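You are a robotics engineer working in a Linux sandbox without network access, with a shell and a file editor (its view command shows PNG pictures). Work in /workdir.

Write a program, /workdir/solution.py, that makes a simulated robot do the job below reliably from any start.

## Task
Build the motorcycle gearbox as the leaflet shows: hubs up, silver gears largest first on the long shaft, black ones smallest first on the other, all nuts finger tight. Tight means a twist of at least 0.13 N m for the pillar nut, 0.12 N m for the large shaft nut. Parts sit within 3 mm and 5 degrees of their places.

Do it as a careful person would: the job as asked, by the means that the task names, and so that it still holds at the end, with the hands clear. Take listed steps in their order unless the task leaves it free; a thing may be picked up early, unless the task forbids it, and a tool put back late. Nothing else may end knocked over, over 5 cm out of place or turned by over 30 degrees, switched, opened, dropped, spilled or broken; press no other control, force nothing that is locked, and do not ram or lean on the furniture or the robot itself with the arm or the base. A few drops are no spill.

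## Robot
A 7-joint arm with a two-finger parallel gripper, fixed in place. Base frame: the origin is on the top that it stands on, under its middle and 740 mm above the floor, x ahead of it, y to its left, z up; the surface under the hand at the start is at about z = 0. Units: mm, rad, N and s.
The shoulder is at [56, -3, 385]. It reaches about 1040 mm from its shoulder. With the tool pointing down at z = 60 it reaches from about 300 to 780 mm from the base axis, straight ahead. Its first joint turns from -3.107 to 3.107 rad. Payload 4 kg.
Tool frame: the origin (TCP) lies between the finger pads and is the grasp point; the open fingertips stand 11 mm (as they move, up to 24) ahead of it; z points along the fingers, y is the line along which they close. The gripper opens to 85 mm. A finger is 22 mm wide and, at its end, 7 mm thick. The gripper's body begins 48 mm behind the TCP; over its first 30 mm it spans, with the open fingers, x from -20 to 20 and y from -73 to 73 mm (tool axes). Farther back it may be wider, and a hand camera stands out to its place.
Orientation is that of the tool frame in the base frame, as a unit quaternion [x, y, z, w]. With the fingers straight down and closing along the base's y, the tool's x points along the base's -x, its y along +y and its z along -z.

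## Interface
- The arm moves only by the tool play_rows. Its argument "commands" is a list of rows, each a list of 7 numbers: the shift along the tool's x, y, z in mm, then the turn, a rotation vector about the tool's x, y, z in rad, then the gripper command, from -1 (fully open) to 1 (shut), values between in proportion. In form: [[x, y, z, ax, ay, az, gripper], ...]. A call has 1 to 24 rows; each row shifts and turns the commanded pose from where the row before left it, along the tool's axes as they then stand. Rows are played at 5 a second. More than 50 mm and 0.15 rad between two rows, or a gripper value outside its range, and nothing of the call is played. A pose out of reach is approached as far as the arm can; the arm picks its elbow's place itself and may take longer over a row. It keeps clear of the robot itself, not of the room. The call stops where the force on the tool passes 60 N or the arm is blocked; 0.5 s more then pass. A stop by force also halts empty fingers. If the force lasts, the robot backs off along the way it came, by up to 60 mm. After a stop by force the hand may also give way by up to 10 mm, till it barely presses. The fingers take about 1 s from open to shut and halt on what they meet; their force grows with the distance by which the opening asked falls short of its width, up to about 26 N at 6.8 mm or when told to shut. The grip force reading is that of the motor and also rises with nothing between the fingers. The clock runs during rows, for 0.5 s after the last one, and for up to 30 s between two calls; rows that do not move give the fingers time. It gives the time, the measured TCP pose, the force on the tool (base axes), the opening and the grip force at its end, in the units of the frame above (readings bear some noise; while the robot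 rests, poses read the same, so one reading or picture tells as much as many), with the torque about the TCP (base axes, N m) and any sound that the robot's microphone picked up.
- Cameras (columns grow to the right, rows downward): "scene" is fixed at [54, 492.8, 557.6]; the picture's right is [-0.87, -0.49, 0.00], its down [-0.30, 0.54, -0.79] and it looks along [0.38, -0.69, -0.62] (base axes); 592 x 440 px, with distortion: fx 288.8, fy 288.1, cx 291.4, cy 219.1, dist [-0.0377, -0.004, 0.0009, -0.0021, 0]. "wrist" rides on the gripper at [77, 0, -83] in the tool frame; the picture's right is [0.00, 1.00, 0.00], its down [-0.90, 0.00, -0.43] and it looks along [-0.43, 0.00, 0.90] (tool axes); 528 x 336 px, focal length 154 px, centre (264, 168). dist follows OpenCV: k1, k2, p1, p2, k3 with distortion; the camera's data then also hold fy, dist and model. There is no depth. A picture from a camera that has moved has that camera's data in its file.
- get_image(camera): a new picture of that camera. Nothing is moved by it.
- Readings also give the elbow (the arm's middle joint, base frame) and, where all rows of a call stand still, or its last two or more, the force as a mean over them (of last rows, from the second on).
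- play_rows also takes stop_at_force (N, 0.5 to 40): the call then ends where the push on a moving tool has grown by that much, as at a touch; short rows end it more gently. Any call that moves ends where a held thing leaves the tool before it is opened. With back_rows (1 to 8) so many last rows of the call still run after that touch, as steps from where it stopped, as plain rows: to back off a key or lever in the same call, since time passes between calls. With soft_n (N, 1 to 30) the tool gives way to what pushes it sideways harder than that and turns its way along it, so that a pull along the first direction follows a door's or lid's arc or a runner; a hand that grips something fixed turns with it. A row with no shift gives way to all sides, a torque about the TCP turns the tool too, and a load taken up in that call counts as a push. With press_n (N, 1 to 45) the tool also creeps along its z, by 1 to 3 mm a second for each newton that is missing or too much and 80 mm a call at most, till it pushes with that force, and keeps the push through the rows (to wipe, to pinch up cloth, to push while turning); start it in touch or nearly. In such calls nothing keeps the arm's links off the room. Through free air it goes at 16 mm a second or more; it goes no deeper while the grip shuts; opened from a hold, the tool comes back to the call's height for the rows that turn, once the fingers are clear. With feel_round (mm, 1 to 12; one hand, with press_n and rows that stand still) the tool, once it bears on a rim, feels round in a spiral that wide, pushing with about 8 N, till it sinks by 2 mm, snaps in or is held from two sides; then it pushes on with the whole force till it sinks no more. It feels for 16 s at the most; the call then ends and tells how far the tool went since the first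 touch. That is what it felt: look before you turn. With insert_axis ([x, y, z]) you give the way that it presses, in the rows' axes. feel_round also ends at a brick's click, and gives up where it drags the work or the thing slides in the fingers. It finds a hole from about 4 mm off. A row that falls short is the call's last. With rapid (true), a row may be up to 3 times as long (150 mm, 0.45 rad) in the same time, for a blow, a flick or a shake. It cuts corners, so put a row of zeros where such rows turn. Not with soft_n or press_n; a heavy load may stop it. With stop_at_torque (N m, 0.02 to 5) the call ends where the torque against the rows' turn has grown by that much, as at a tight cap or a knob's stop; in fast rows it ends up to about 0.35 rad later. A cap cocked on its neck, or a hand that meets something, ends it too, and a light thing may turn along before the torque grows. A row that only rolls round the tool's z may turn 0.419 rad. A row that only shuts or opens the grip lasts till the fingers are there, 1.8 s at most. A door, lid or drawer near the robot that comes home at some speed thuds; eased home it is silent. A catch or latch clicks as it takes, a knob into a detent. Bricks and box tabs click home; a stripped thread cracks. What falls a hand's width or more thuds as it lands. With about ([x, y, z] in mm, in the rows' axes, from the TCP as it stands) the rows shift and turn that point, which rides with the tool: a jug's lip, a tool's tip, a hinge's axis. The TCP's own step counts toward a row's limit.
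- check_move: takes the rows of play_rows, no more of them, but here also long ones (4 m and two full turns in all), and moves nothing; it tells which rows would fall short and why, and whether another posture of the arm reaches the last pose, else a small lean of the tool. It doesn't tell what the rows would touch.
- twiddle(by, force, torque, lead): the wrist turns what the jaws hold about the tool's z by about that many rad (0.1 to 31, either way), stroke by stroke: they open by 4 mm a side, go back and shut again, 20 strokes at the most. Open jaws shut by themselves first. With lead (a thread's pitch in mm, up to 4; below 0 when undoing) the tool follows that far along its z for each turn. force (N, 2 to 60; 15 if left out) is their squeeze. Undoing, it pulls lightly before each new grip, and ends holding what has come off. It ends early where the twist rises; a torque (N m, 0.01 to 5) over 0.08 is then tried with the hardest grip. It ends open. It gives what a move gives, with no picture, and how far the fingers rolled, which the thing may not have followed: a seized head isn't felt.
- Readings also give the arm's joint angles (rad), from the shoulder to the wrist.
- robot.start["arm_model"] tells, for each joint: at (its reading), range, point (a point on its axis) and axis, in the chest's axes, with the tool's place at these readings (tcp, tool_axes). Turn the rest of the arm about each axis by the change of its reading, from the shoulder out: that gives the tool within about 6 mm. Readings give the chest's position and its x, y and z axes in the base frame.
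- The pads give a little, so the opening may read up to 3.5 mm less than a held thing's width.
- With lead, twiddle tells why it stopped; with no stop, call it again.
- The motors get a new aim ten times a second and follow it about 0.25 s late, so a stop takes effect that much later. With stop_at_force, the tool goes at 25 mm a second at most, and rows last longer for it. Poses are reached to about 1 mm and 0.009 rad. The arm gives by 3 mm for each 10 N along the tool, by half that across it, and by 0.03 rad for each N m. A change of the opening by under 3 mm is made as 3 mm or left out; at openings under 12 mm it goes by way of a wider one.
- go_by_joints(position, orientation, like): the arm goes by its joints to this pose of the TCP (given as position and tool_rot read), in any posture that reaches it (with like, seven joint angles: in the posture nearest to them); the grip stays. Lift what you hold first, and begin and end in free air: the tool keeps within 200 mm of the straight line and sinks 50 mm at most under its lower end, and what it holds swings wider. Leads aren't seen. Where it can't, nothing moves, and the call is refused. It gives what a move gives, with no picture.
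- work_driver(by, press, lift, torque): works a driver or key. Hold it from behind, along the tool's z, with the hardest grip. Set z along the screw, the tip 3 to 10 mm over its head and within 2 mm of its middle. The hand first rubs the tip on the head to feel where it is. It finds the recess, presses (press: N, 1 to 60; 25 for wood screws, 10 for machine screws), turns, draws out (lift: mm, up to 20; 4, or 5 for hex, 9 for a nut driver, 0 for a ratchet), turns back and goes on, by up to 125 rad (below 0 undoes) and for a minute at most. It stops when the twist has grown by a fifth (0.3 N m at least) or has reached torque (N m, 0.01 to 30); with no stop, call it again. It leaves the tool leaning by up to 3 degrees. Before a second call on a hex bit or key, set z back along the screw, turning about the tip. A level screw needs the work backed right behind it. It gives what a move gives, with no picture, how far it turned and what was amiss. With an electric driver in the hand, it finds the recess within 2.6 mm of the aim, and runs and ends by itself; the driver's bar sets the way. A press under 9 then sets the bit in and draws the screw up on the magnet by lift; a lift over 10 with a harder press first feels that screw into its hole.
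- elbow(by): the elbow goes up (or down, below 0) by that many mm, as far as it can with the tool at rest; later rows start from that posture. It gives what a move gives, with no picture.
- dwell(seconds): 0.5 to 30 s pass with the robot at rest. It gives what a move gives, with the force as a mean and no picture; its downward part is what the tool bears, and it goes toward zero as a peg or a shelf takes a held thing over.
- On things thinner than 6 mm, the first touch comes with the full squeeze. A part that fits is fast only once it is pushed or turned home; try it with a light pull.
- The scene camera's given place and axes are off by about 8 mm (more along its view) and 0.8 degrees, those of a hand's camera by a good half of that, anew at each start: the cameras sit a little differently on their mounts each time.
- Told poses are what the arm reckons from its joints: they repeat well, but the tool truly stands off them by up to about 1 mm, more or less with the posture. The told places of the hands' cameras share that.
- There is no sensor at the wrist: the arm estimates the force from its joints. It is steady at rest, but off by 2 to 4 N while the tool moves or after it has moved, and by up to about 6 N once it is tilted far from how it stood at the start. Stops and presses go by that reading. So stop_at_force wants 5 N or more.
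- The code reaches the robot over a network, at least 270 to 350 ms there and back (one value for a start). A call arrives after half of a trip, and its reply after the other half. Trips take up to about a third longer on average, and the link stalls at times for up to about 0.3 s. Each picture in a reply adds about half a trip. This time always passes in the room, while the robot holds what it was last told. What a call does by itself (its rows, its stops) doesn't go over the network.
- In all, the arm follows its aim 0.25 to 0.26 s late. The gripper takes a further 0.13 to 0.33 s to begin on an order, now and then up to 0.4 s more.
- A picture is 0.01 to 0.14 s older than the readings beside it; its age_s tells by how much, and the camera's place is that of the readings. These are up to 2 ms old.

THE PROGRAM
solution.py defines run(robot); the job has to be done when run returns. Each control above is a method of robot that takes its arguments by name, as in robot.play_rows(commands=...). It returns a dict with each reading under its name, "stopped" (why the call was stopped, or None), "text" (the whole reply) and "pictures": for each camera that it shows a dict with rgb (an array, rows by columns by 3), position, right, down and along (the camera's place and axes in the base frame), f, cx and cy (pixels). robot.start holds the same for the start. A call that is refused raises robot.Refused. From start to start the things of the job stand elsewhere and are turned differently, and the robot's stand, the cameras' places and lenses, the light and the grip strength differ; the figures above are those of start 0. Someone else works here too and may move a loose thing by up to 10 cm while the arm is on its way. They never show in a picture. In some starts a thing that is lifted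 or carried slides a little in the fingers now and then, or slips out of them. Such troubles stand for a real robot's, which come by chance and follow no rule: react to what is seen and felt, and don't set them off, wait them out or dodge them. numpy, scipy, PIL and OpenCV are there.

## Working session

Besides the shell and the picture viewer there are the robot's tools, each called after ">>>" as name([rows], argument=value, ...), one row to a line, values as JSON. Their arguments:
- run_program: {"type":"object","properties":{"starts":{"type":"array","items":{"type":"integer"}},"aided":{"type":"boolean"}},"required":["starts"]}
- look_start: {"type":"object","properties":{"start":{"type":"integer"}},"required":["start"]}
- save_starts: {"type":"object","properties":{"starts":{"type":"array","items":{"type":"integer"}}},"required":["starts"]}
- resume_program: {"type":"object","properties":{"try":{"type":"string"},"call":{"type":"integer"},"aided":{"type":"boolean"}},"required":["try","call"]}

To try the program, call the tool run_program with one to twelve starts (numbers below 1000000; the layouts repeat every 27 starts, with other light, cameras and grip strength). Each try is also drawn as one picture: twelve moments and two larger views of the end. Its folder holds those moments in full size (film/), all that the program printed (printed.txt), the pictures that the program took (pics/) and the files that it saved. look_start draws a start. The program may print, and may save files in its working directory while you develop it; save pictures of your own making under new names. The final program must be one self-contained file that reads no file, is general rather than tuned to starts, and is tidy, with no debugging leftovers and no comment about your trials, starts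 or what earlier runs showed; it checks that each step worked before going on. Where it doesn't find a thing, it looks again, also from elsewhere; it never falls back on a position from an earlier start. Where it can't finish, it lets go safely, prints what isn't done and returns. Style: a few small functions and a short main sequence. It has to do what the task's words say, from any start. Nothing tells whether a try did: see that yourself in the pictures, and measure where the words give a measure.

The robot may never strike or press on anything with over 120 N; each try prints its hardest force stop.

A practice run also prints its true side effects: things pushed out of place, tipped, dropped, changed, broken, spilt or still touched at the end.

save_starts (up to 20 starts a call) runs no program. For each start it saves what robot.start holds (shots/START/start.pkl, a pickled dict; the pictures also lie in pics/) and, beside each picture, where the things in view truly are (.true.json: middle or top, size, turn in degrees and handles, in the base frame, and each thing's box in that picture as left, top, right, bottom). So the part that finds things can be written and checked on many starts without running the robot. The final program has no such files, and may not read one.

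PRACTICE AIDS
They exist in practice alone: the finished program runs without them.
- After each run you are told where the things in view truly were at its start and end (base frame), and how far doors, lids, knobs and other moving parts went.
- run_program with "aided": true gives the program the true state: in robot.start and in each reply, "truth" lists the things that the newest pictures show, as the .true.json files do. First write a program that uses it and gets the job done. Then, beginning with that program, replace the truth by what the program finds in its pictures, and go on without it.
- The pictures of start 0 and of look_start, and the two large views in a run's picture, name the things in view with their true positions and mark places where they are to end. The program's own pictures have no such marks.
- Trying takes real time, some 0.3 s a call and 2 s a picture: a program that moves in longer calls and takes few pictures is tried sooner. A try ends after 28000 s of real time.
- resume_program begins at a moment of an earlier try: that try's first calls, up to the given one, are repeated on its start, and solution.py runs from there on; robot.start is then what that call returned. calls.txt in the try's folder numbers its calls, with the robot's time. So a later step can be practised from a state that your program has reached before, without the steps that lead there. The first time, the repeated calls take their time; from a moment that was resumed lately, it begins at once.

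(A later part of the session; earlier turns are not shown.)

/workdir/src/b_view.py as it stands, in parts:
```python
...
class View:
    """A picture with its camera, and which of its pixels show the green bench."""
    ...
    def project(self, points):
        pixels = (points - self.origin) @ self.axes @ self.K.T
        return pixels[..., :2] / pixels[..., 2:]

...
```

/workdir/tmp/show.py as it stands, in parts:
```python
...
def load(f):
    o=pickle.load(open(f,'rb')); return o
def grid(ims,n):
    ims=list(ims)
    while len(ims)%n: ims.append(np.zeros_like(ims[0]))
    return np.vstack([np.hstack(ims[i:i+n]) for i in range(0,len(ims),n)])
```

>>> run_program(starts=[112,121,130], aided=true)

```text
start 112: the program ran to its end; ended at 203 s after 89 calls; force stops 0; side effects: none; picture: runs/018_start112/film.png
truly, at the start (base frame, mm): largest silver gear middle [298.0, -302.0, 9.0], turned -55.0 degrees; smallest black gear middle [171.0, 13.0, 9.0], turned 88.0 degrees; large silver gear middle [162.0, -216.0, 9.0], turned 42.0 degrees; small black gear middle [790.0, 210.0, 9.0], turned 123.0 degrees; small silver gear middle [306.0, -466.0, 9.0], turned -30.0 degrees; large black gear middle [452.0, -84.0, 9.0], turned 42.0 degrees; smallest silver gear middle [333.0, -201.0, 9.0], turned -160.0 degrees; largest black gear middle [445.0, 150.0, 9.0], turned 5.0 degrees; pillar sleeve middle [513.0, 188.0, 38.0], turned -169.0 degrees; red shaft bearing middle [152.0, -401.0, 5.0], turned -76.0 degrees; pillar sleeve middle [576.0, 198.0, 38.0], turned -36.0 degrees; red shaft bearing middle [148.0, -478.0, 5.0], turned 111.0 degrees; bearing bridge middle [269.0, 156.0, 6.0], turned 134.0 degrees; front sprocket middle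 [-2.0, -360.0, 8.0], turned -61.0 degrees; pillar nut middle [682.0, 60.0, 6.0], turned 126.0 degrees; pillar nut middle [279.0, -227.0, 6.0], turned -109.0 degrees
truly, at the end (base frame, mm): largest silver gear middle [298.0, -302.0, 9.0], turned -55.0 degrees; smallest black gear middle [171.0, 13.0, 9.0], turned 88.0 degrees; large silver gear middle [162.0, -216.0, 9.0], turned 42.0 degrees; small black gear middle [790.0, 210.0, 9.0], turned 123.0 degrees; small silver gear middle [306.0, -466.0, 9.0], turned -30.0 degrees; large black gear middle [452.0, -84.0, 9.0], turned 42.0 degrees; smallest silver gear middle [333.0, -201.0, 9.0], turned -160.0 degrees; largest black gear middle [445.0, 150.0, 9.0], turned 5.0 degrees; pillar sleeve middle [513.0, 188.0, 38.0], turned -169.0 degrees; red shaft bearing middle [152.0, -401.0, 5.0], turned -76.0 degrees; pillar sleeve middle [576.0, 198.0, 38.0], turned -36.0 degrees; red shaft bearing middle [148.0, -478.0, 5.0], turned 111.0 degrees; bearing bridge middle [269.0, 156.0, 6.0], turned 134.0 degrees; front sprocket middle [-2.0, -360.0, 8.0], turned -61.0 degrees; pillar nut middle [682.0, 60.0, 6.0], turned 126.0 degrees; pillar nut middle [279.0, -227.0, 6.0], turned -109.0 degrees
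clock 202.3 cpu 7.047058506

start 121: the program ran to its end; ended at 184 s after 78 calls; force stops 0; side effects: none; picture: runs/018_start121/film.png
truly, at the start (base frame, mm): largest silver gear middle [519.0, 8.0, 9.0], turned -163.0 degrees; smallest black gear middle [436.0, 72.0, 9.0], turned -43.0 degrees; large silver gear middle [407.0, -217.0, 9.0], turned 116.0 degrees; small black gear middle [374.0, 157.0, 9.0], turned -81.0 degrees; small silver gear middle [830.0, -156.0, 9.0], turned 11.0 degrees; large black gear middle [151.0, -88.0, 9.0], turned 21.0 degrees; smallest silver gear middle [537.0, -145.0, 9.0], turned -78.0 degrees; largest black gear middle [137.0, 267.0, 9.0], turned -98.0 degrees; pillar sleeve middle [159.0, 112.0, 38.0], turned -58.0 degrees; red shaft bearing middle [787.0, -284.0, 5.0], turned 1.0 degrees; pillar sleeve middle [301.0, 349.0, 38.0], turned 30.0 degrees; red shaft bearing middle [604.0, -300.0, 5.0], turned -159.0 degrees; bearing bridge middle [253.0, 234.0, 6.0], turned 42.0 degrees; front sprocket middle [718.0, -120.0, 8.0], turned -79.0 degrees; pillar nut middle [401.0, 320.0, 6.0], turned -84.0 degrees; pillar nut middle [604.0, -201.0, 6.0], turned 71.0 degrees
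truly, at the end (base frame, mm): largest silver gear middle [519.0, 8.0, 9.0], turned -163.0 degrees; smallest black gear middle [436.0, 72.0, 9.0], turned -43.0 degrees; large silver gear middle [407.0, -217.0, 9.0], turned 116.0 degrees; small black gear middle [374.0, 157.0, 9.0], turned -81.0 degrees; small silver gear middle [830.0, -156.0, 9.0], turned 11.0 degrees; large black gear middle [151.0, -88.0, 9.0], turned 21.0 degrees; smallest silver gear middle [537.0, -145.0, 9.0], turned -78.0 degrees; largest black gear middle [137.0, 267.0, 9.0], turned -98.0 degrees; pillar sleeve middle [159.0, 112.0, 38.0], turned -58.0 degrees; red shaft bearing middle [787.0, -284.0, 5.0], turned 1.0 degrees; pillar sleeve middle [301.0, 349.0, 38.0], turned 30.0 degrees; red shaft bearing middle [604.0, -300.0, 5.0], turned -159.0 degrees; bearing bridge middle [253.0, 234.0, 6.0], turned 42.0 degrees; front sprocket middle [718.0, -120.0, 8.0], turned -79.0 degrees; pillar nut middle [401.0, 320.0, 6.0], turned -84.0 degrees; pillar nut middle [604.0, -201.0, 6.0], turned 71.0 degrees
clock 183.1 cpu 6.846538339

start 130: the program ran to its end; ended at 215 s after 87 calls; force stops 0; side effects: none; picture: runs/018_start130/film.png
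truly, at the start (base frame, mm): largest silver gear middle [278.0, -458.0, 9.0], turned 41.0 degrees; smallest black gear middle [629.0, 47.0, 9.0], turned -114.0 degrees; large silver gear middle [27.0, -208.0, 9.0], turned 132.0 degrees; small black gear middle [327.0, 241.0, 9.0], turned -88.0 degrees; small silver gear middle [83.0, -421.0, 9.0], turned 130.0 degrees; large black gear middle [714.0, 81.0, 9.0], turned 64.0 degrees; smallest silver gear middle [226.0, -258.0, 9.0], turned -44.0 degrees; largest black gear middle [508.0, 109.0, 9.0], turned 124.0 degrees; pillar sleeve middle [552.0, 1.0, 50.0], turned -3.0 degrees; red shaft bearing middle [345.0, -173.0, 5.0], turned -4.0 degrees; pillar sleeve middle [397.0, -23.0, 44.0], turned -56.0 degrees; red shaft bearing middle [303.0, -286.0, 5.0], turned -131.0 degrees; bearing bridge middle [524.0, -36.0, 6.0], turned 42.0 degrees; front sprocket middle [174.0, -173.0, 8.0], turned 66.0 degrees; pillar nut middle [337.0, 117.0, 6.0], turned -87.0 degrees; pillar nut middle [119.0, -262.0, 6.0], turned -71.0 degrees
truly, at the end (base frame, mm): largest silver gear middle [278.0, -458.0, 9.0], turned 41.0 degrees; smallest black gear middle [629.0, 47.0, 9.0], turned -114.0 degrees; large silver gear middle [27.0, -208.0, 9.0], turned 132.0 degrees; small black gear middle [327.0, 241.0, 9.0], turned -88.0 degrees; small silver gear middle [83.0, -421.0, 9.0], turned 130.0 degrees; large black gear middle [714.0, 81.0, 9.0], turned 64.0 degrees; smallest silver gear middle [226.0, -258.0, 9.0], turned -44.0 degrees; largest black gear middle [508.0, 109.0, 9.0], turned 124.0 degrees; pillar sleeve middle [552.0, 1.0, 50.0], turned -3.0 degrees; red shaft bearing middle [345.0, -173.0, 5.0], turned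 -4.0 degrees; pillar sleeve middle [397.0, -23.0, 44.0], turned -56.0 degrees; red shaft bearing middle [303.0, -286.0, 5.0], turned -131.0 degrees; bearing bridge middle [524.0, -36.0, 6.0], turned 42.0 degrees; front sprocket middle [174.0, -173.0, 8.0], turned 66.0 degrees; pillar nut middle [337.0, 117.0, 6.0], turned -87.0 degrees; pillar nut middle [119.0, -262.0, 6.0], turned -71.0 degrees
clock 214.5 cpu 7.399494524
```

```bash
cd /workdir; cat runs/018_start112/log.txt; grep -h -E "NO LOOK|FAILED|by rows" runs/018_*/log.txt; ls -la runs/018_start112; du -sh runs; df -h . | tail -1; cat tmp/show.py
```

```text
look survey [612. -72.   0.] head=0 lean=0 d=420
  travel n=0 gap=33 t=8.7 dq=[ 0.1 -0.2  1.   0.2 -0.5 -0.3 -2.4] err=[-0.    0.   -0.   -0.    0.    0.01 -0.  ]
look survey [ 332. -224.    0.] head=0 lean=0 d=420
  travel n=0 gap=34 t=3.4 dq=[-0.6 -0.5  0.   0.6 -0.  -0.2  0. ] err=[ 0.07 -0.01  0.09  0.   -0.01 -0.    0.02]
look survey [  12. -312.    0.] head=0 lean=0 d=420
  travel n=0 gap=34 t=5.3 dq=[-1.1 -0.1 -0.1  0.1  0.   0.  -0. ] err=[ 0.11 -0.    0.12  0.    0.01  0.    0.  ]
look survey [ 100. -536.    0.] head=0 lean=0 d=420
  travel n=0 gap=34 t=3.4 dq=[ 0.1  0.5 -0.1 -0.6 -0.   0.1 -0. ] err=[-0.01  0.   -0.02 -0.    0.01  0.   -0.  ]
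look survey [ 388. -464.    0.] head=0 lean=0 d=420
  travel n=0 gap=34 t=3.1 dq=[ 0.6  0.1  0.  -0.1 -0.   0.   0. ] err=[-0.   -0.   -0.01  0.    0.01 -0.   -0.  ]
look survey [476. 416.   0.] head=0 lean=0 d=420
  travel n=0 gap=34 t=7.2 dq=[ 1.7  0.   0.  -0.1 -0.   0.   0. ] err=[-0.    0.   -0.   -0.    0.01  0.   -0.  ]
look survey [740. 200.   0.] head=0 lean=0 d=420
  travel n=0 gap=34 t=3.2 dq=[-0.5  0.3  0.  -0.6 -0.   0.3  0. ] err=[-0.    0.    0.02 -0.   -0.02  0.01  0.02]
look survey [212. 216.   0.] head=0 lean=0 d=420
  travel n=0 gap=34 t=5.6 dq=[ 0.7 -1.1 -0.   1.5  0.  -0.5 -0. ] err=[-0.07  0.   -0.06  0.   -0.01 -0.    0.02]
look survey [-140. -344.    0.] head=0 lean=0 d=420
  travel n=0 gap=34 t=11.8 dq=[-3.   0.3  0.1 -0.3  0.  -0.  -0. ] err=[ 0.07 -0.    0.09  0.   -0.01  0.    0.02]
look survey [ -68. -232.    0.] head=0 lean=0 d=420
  travel n=0 gap=34 t=2.6 dq=[-0.1 -0.3 -0.1  0.3  0.   0.  -0. ] err=[ 0.03  0.    0.03  0.    0.01  0.   -0.  ]
look survey [ 556. -296.    0.] head=0 lean=0 d=420
  travel n=0 gap=33 t=6.9 dq=[ 1.5  0.7 -0.  -0.9 -0.   0.2  0. ] err=[-0. -0.  0.  0. -0. -0.  0.]
base [ 244. -144.    0.] 64.2
look base [ 182. -223.    0.] head=-92 lean=0 d=330
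  travel n=0 gap=49 t=7.6 dq=[-0.2 -0.3 -0.   0.9 -0.  -0.5 -1.9] err=[ 0.07 -0.    0.1   0.   -0.03 -0.    0.05]
look base [ 244. -144.    0.] head=-92 lean=0 d=280
  travel n=0 gap=23 t=2.6 dq=[ 0.4  0.1 -0.1  0.1  0.  -0.2 -0.1] err=[-0.    0.   -0.    0.    0.01 -0.   -0.01]
look base [ 299. -187.    0.] head=0 lean=0 d=300
  travel n=0 gap=19 t=7.2 dq=[-0.3 -0.1  0.   0.  -0.   0.1  1.9] err=[-0.04 -0.   -0.04 -0.    0.01  0.   -0.01]
look base [ 189. -101.    0.] head=90 lean=0 d=370
  travel n=0 gap=22 t=7.6 dq=[-0.4 -0.3  0.  -0.  -0.   0.3  2. ] err=[ 0.04 -0.    0.04  0.    0.   -0.    0.  ]
look base [ 244. -144.    0.] head=92 lean=0 d=280
  by rows 1
  travel n=1 gap=22 t=8.6 dq=[ 0.1  0.4 -0.   0.  -0.  -0.4 -0.1] err=[-0.04  0.   -0.04 -0.    0.04  0.   -0.04]
look base [306. -65.   0.] head=92 lean=0 d=330
  travel n=0 gap=57 t=2.7 dq=[ 0.5 -0.1  0.  -0.1 -0.   0.2  0. ] err=[-0.01 -0.   -0.01 -0.    0.01 -0.    0.  ]
look ('front sprocket', [-2.0, -360.0, 8.0]) [  -2. -360.    0.] head=0 lean=0 d=190
  travel n=0 gap=42 t=8.2 dq=[-1.2  0.5  0.   0.1 -0.  -0.5 -1.9] err=[-0.    0.   -0.   -0.    0.02  0.01 -0.01]
look ('large shaft nut', [51.0, -172.0, 6.0]) [  51. -172.    0.] head=-90 lean=0 d=340
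  travel n=0 gap=23 t=7.4 dq=[ 0.5 -0.7  0.   0.1 -0.   0.6 -2. ] err=[-0.   -0.    0.01  0.   -0.   -0.    0.02]
look ('red shaft bearing', [148.0, -478.0, 5.0]) [ 148. -478.    0.] head=0 lean=0 d=190
  travel n=0 gap=48 t=7.4 dq=[-0.2  0.8 -0.  -0.5  0.  -0.3  2. ] err=[ 0.    0.    0.   -0.01 -0.01  0.01  0.01]
look ('red shaft bearing', [152.0, -401.0, 5.0]) [ 152. -401.    0.] head=0 lean=0 d=190
  travel n=0 gap=70 t=2.4 dq=[ 0.  -0.1 -0.   0.3  0.  -0.2 -0. ] err=[-0.   -0.    0.   -0.   -0.    0.    0.01]
look ('large silver gear', [162.0, -216.0, 9.0]) [ 162. -216.    0.] head=90 lean=0 d=190
  travel n=0 gap=45 t=7.1 dq=[-0.1 -0.  -0.   0.3  0.  -0.2  1.9] err=[-0.01  0.   -0.01 -0.    0.24  0.   -0.24]
look ('small silver gear', [306.0, -466.0, 9.0]) [ 306. -466.    0.] head=0 lean=0 d=190
  travel n=0 gap=32 t=6.3 dq=[ 0.4  0.2  0.  -0.6 -0.2  0.5 -1.6] err=[ 0.01  0.    0.01 -0.   -0.01  0.    0.02]
look ('largest silver gear', [298.0, -302.0, 9.0]) [ 298. -302.    0.] head=30 lean=0 d=190
  travel n=0 gap=20 t=3.4 dq=[ 0.1 -0.1 -0.   0.4  0.  -0.3  0.6] err=[-0.01 -0.   -0.01  0.    0.02 -0.   -0.02]
look ('pillar nut', [279.0, -227.0, 6.0]) [ 279. -227.    0.] head=0 lean=0 d=280
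  travel n=1 gap=20 t=7.4 dq=[ 0.2 -0.4  0.   0.2 -0.   0.2 -0.6] err=[ 0.01  0.    0.03 -0.   -0.03  0.    0.04]
look ('smallest silver gear', [333.0, -201.0, 9.0]) [ 333. -201.    0.] head=0 lean=0 d=280
  travel n=0 gap=84 t=2.2 dq=[ 0.2  0.  -0.  -0.1  0.   0.  -0. ] err=[-0.02  0.   -0.02 -0.    0.01  0.   -0.01]
look ('large black gear', [452.0, -84.0, 9.0]) [452. -84.   0.] head=0 lean=0 d=190
  travel n=1 gap=16 t=6.6 dq=[ 0.4  0.3  0.  -0.1 -0.  -0.2  0. ] err=[ 0. -0.  0. -0. -0.  0.  0.]
look ('pillar nut', [682.0, 60.0, 6.0]) [682.  60.   0.] head=0 lean=0 d=340
  travel n=1 gap=17 t=8.0 dq=[ 0.3  0.1 -0.  -0.9  0.   0.9 -0. ] err=[-0.01  0.   -0.   -0.01  0.    0.01  0.  ]
look ('smallest black gear', [171.0, 13.0, 9.0]) [171.  13.   0.] head=90 lean=15 d=420
  by rows 14
  travel n=0 gap=23 t=5.7 dq=[-0.8 -0.9  0.   1.  -0.2  0.1  2.5] err=[ 0.5  -0.04  0.41  0.01  0.07 -0.02 -0.14]
look ('small black gear', [790.0, 210.0, 9.0]) [790. 210.   0.] head=0 lean=0 d=340
  travel n=0 gap=17 t=8.6 dq=[ 0.5  1.3 -0.4 -1.8  0.1  0.3 -2.4] err=[ 0.    0.    0.01 -0.01 -0.01  0.01  0.  ]
look ('pillar sleeve', [576.0, 198.0, 38.0]) [576. 198.   0.] head=30 lean=0 d=190
  travel n=1 gap=30 t=8.2 dq=[ 0.  -0.3 -0.   1.2  0.  -0.9  0.6] err=[-0.02 -0.   -0.03 -0.    0.04 -0.   -0.03]
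look ('largest black gear', [445.0, 150.0, 9.0]) [445. 150.   0.] head=0 lean=0 d=190
  travel n=0 gap=28 t=3.4 dq=[ 0.1 -0.2  0.   0.5 -0.  -0.4 -0.6] err=[-0.01 -0.   -0.01  0.    0.03 -0.01 -0.02]
look ('pillar sleeve', [513.0, 188.0, 38.0]) [513. 188.   0.] head=0 lean=0 d=190
  travel n=0 gap=55 t=2.3 dq=[ 0.   0.1  0.  -0.3 -0.   0.2  0. ] err=[-0.02  0.   -0.02 -0.    0.02  0.   -0.02]
look ('bearing bridge', [269.0, 156.0, 6.0]) [269. 156.   0.] head=90 lean=0 d=190
  travel n=0 gap=49 t=7.2 dq=[-0.  -0.1  0.   0.5 -0.  -0.4  1.9] err=[-0.01 -0.   -0.01  0.    0.06 -0.01 -0.05]
  by rows 1
  by rows 14
  by rows 8
  by rows 8
total 20528
drwxr-xr-x  4 agent agent     4096 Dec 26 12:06 .
drwxr-xr-x 27 agent agent     4096 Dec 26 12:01 ..
-rw-r--r--  1 agent agent     1917 Jan  1  1970 calls.txt
-rw-r--r--  1 agent agent 19513688 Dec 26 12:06 data.pkl
drwxr-xr-x  2 agent agent     4096 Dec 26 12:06 film
-rw-r--r--  1 agent agent  1446380 Jan  1  1970 film.png
-rw-r--r--  1 agent agent     6231 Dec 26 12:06 log.txt
drwxr-xr-x  2 agent agent     4096 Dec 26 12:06 pics
-rw-r--r--  1 agent agent       28 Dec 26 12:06 printed.txt
-rw-r--r--  1 agent agent    16575 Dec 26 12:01 solution.py
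388M	runs
/dev/vda        252G  1.8G   80G   3% /
import sys,pickle,cv2,numpy as np
def load(f):
    o=pickle.load(open(f,'rb')); return o
def grid(ims,n):
    ims=list(ims)
    while len(ims)%n: ims.append(np.zeros_like(ims[0]))
    return np.vstack([np.hstack(ims[i:i+n]) for i in range(0,len(ims),n)])
```

```bash
cd /workdir; cat > tmp/v.py <<'E'
import sys; sys.path.insert(0,'tmp')
from show import *
D=load(sys.argv[1]+'/data.pkl'); idx=eval(sys.argv[2]); n=int(sys.argv[3]) if len(sys.argv)>3 else 3
cv2.imwrite('tmp/a.png',grid([D['views'][i]['pic']['rgb'][...,::-1] for i in idx],n))
print(len(D['views']),[D['views'][i]['tag'] for i in idx])
E
python tmp/v.py runs/018_start130 "range(0,12)"; python - <<'E'
import sys; sys.path.insert(0,'/workdir/tmp')
from show import *
D=load('/workdir/runs/018_start130/data.pkl')
for t in D['truth']: print(t)
print(D['views'][0]['pic'].keys())
E
```

```text
35 ['survey', 'survey', 'survey', 'survey', 'survey', 'survey', 'survey', 'survey', 'survey', 'survey', 'survey', 'survey']
{'name': 'largest silver gear', 'centre': [278.0, -458.0, 9.0], 'size': [64.0, 63.0, 18.0], 'yaw': 41.0, 'tilt': 0, 'foot_top_z': [0.0, 18.0]}
{'name': 'smallest black gear', 'centre': [629.0, 47.0, 9.0], 'size': [28.0, 28.0, 18.0], 'yaw': -114.0, 'tilt': 0, 'foot_top_z': [0.0, 18.0]}
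{'name': 'large silver gear', 'centre': [27.0, -208.0, 9.0], 'size': [56.0, 55.0, 18.0], 'yaw': 132.0, 'tilt': 0, 'foot_top_z': [0.0, 18.0]}
{'name': 'small black gear', 'centre': [327.0, 241.0, 9.0], 'size': [36.0, 36.0, 18.0], 'yaw': -88.0, 'tilt': 0, 'foot_top_z': [0.0, 18.0]}
{'name': 'small silver gear', 'centre': [83.0, -421.0, 9.0], 'size': [48.0, 47.0, 18.0], 'yaw': 130.0, 'tilt': 0, 'foot_top_z': [0.0, 18.0]}
{'name': 'large black gear', 'centre': [714.0, 81.0, 9.0], 'size': [44.0, 44.0, 18.0], 'yaw': 64.0, 'tilt': 0, 'foot_top_z': [0.0, 18.0]}
{'name': 'smallest silver gear', 'centre': [226.0, -258.0, 9.0], 'size': [40.0, 39.0, 18.0], 'yaw': -44.0, 'tilt': 0, 'foot_top_z': [0.0, 18.0]}
{'name': 'largest black gear', 'centre': [508.0, 109.0, 9.0], 'size': [52.0, 52.0, 18.0], 'yaw': 124.0, 'tilt': 0, 'foot_top_z': [0.0, 18.0]}
{'name': 'pillar sleeve', 'centre': [552.0, 1.0, 50.0], 'size': [19.0, 19.0, 76.0], 'yaw': -3.0, 'tilt': 0, 'foot_top_z': [12.0, 88.0]}
{'name': 'red shaft bearing', 'centre': [345.0, -173.0, 5.0], 'size': [32.0, 32.0, 9.0], 'yaw': -4.0, 'tilt': 0, 'foot_top_z': [0.0, 9.0]}
{'name': 'pillar sleeve', 'centre': [397.0, -23.0, 44.0], 'size': [19.0, 19.0, 76.0], 'yaw': -56.0, 'tilt': 0, 'foot_top_z': [6.0, 82.0]}
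{'name': 'red shaft bearing', 'centre': [303.0, -286.0, 5.0], 'size': [32.0, 32.0, 9.0], 'yaw': -131.0, 'tilt': 0, 'foot_top_z': [0.0, 9.0]}
{'name': 'bearing bridge', 'centre': [524.0, -36.0, 6.0], 'size': [168.0, 45.0, 12.0], 'yaw': 42.0, 'tilt': 0, 'foot_top_z': [0.0, 12.0]}
{'name': 'front sprocket', 'centre': [174.0, -173.0, 8.0], 'size': [63.0, 62.0, 16.0], 'yaw': 66.0, 'tilt': 0, 'foot_top_z': [0.0, 16.0]}
{'name': 'pillar nut', 'centre': [337.0, 117.0, 6.0], 'size': [21.0, 21.0, 11.0], 'yaw': -87.0, 'tilt': 0, 'foot_top_z': [0.0, 11.0]}
{'name': 'pillar nut', 'centre': [119.0, -262.0, 6.0], 'size': [21.0, 21.0, 11.0], 'yaw': -71.0, 'tilt': 0, 'foot_top_z': [0.0, 11.0]}
dict_keys(['position', 'right', 'down', 'along', 'f', 'cx', 'cy', 'age_s', 'rgb'])
```

View /workdir/tmp/a.png

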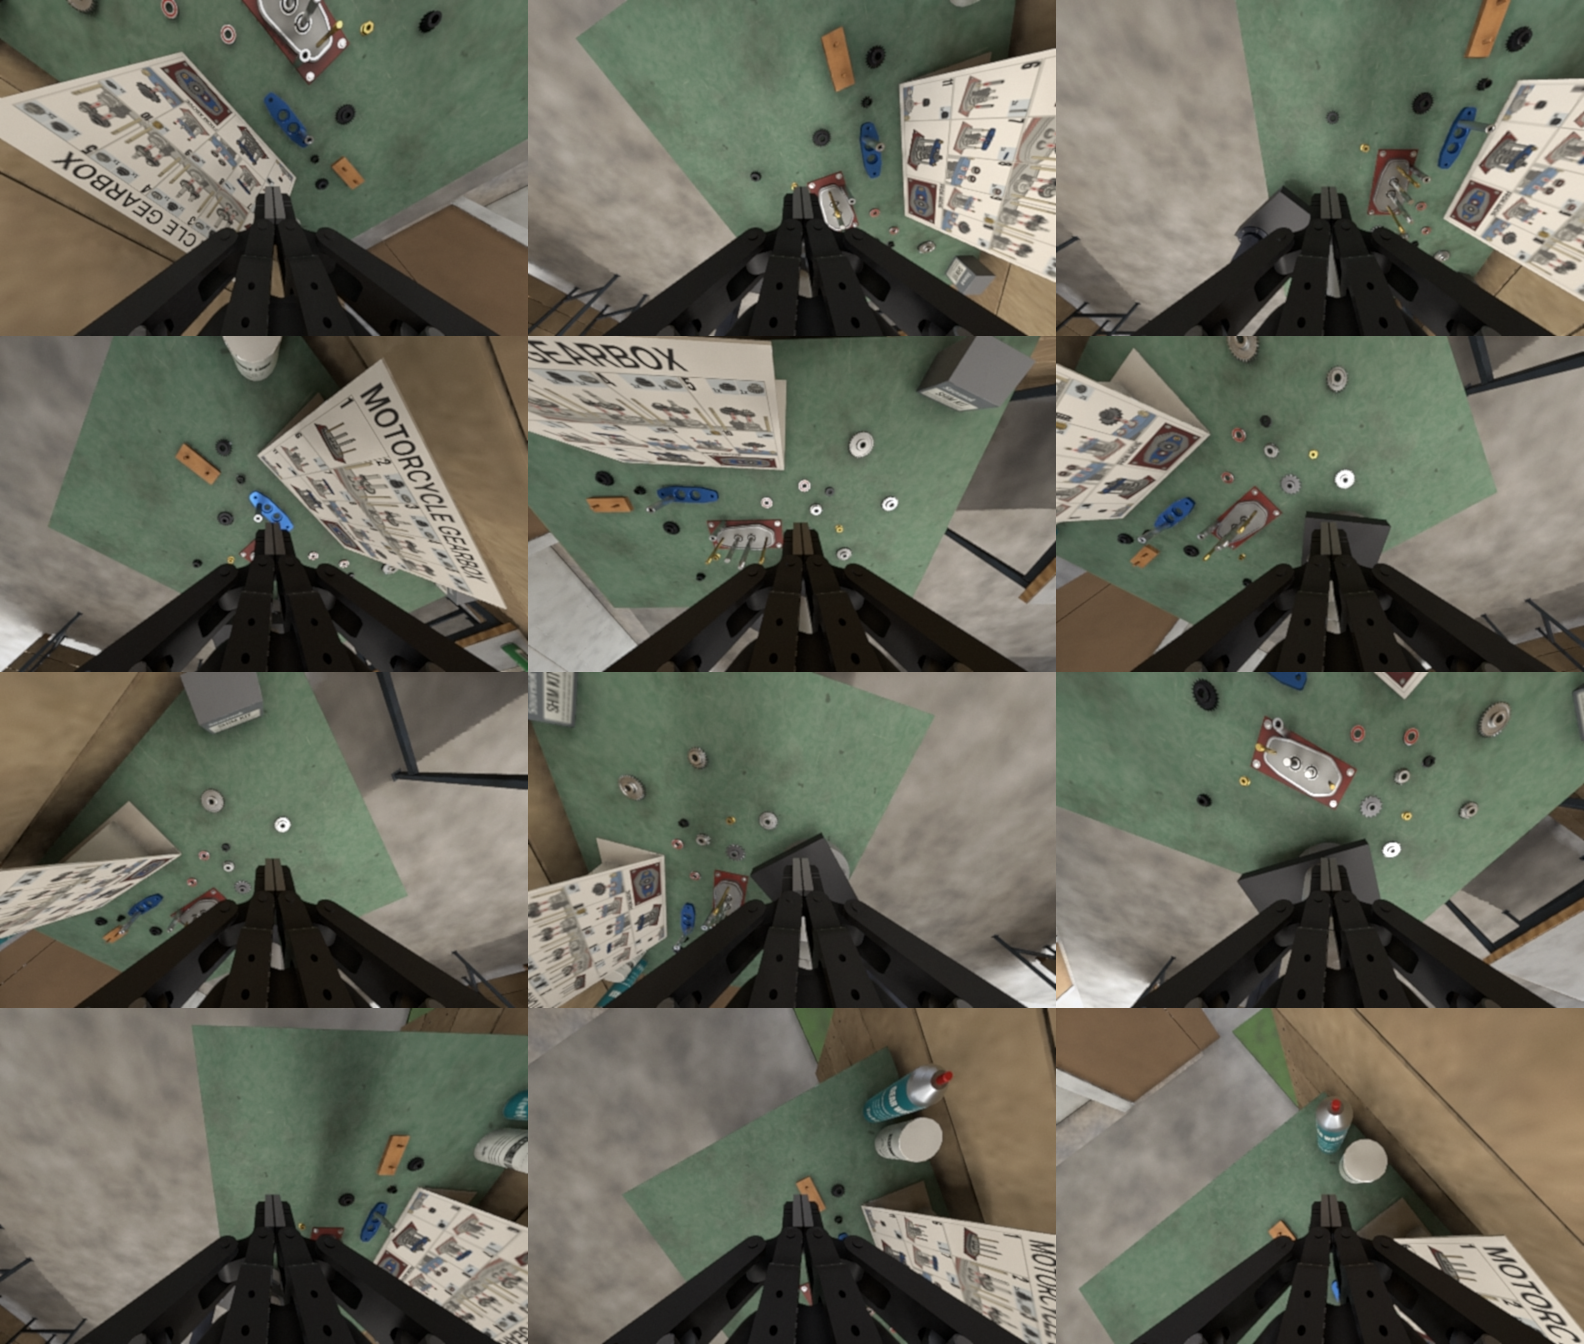

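```bash
cd /workdir; python - <<'E'
import sys; sys.path.insert(0,'/workdir/tmp')
from show import *
exec(open('src/a_arm.py').read()+open('src/b_view.py').read())
ims=[]
for s in (112,121,130):
    D=load(f'runs/018_start{s}/data.pkl')
    for v in D['views']:
        if isinstance(v['tag'],tuple):
            V=View(v['pic']); u=V.project(np.array(v['tag'][1]))
            im=cv2.getRectSubPix(v['pic']['rgb'],(72,72),(float(u[0]),float(u[1])))
            ims.append(cv2.resize(im[...,::-1],None,fx=2.2,fy=2.2,interpolation=cv2.INTER_CUBIC))
cv2.imwrite('tmp/a.png',grid(ims,10))
E
```

```text
(no output)
```

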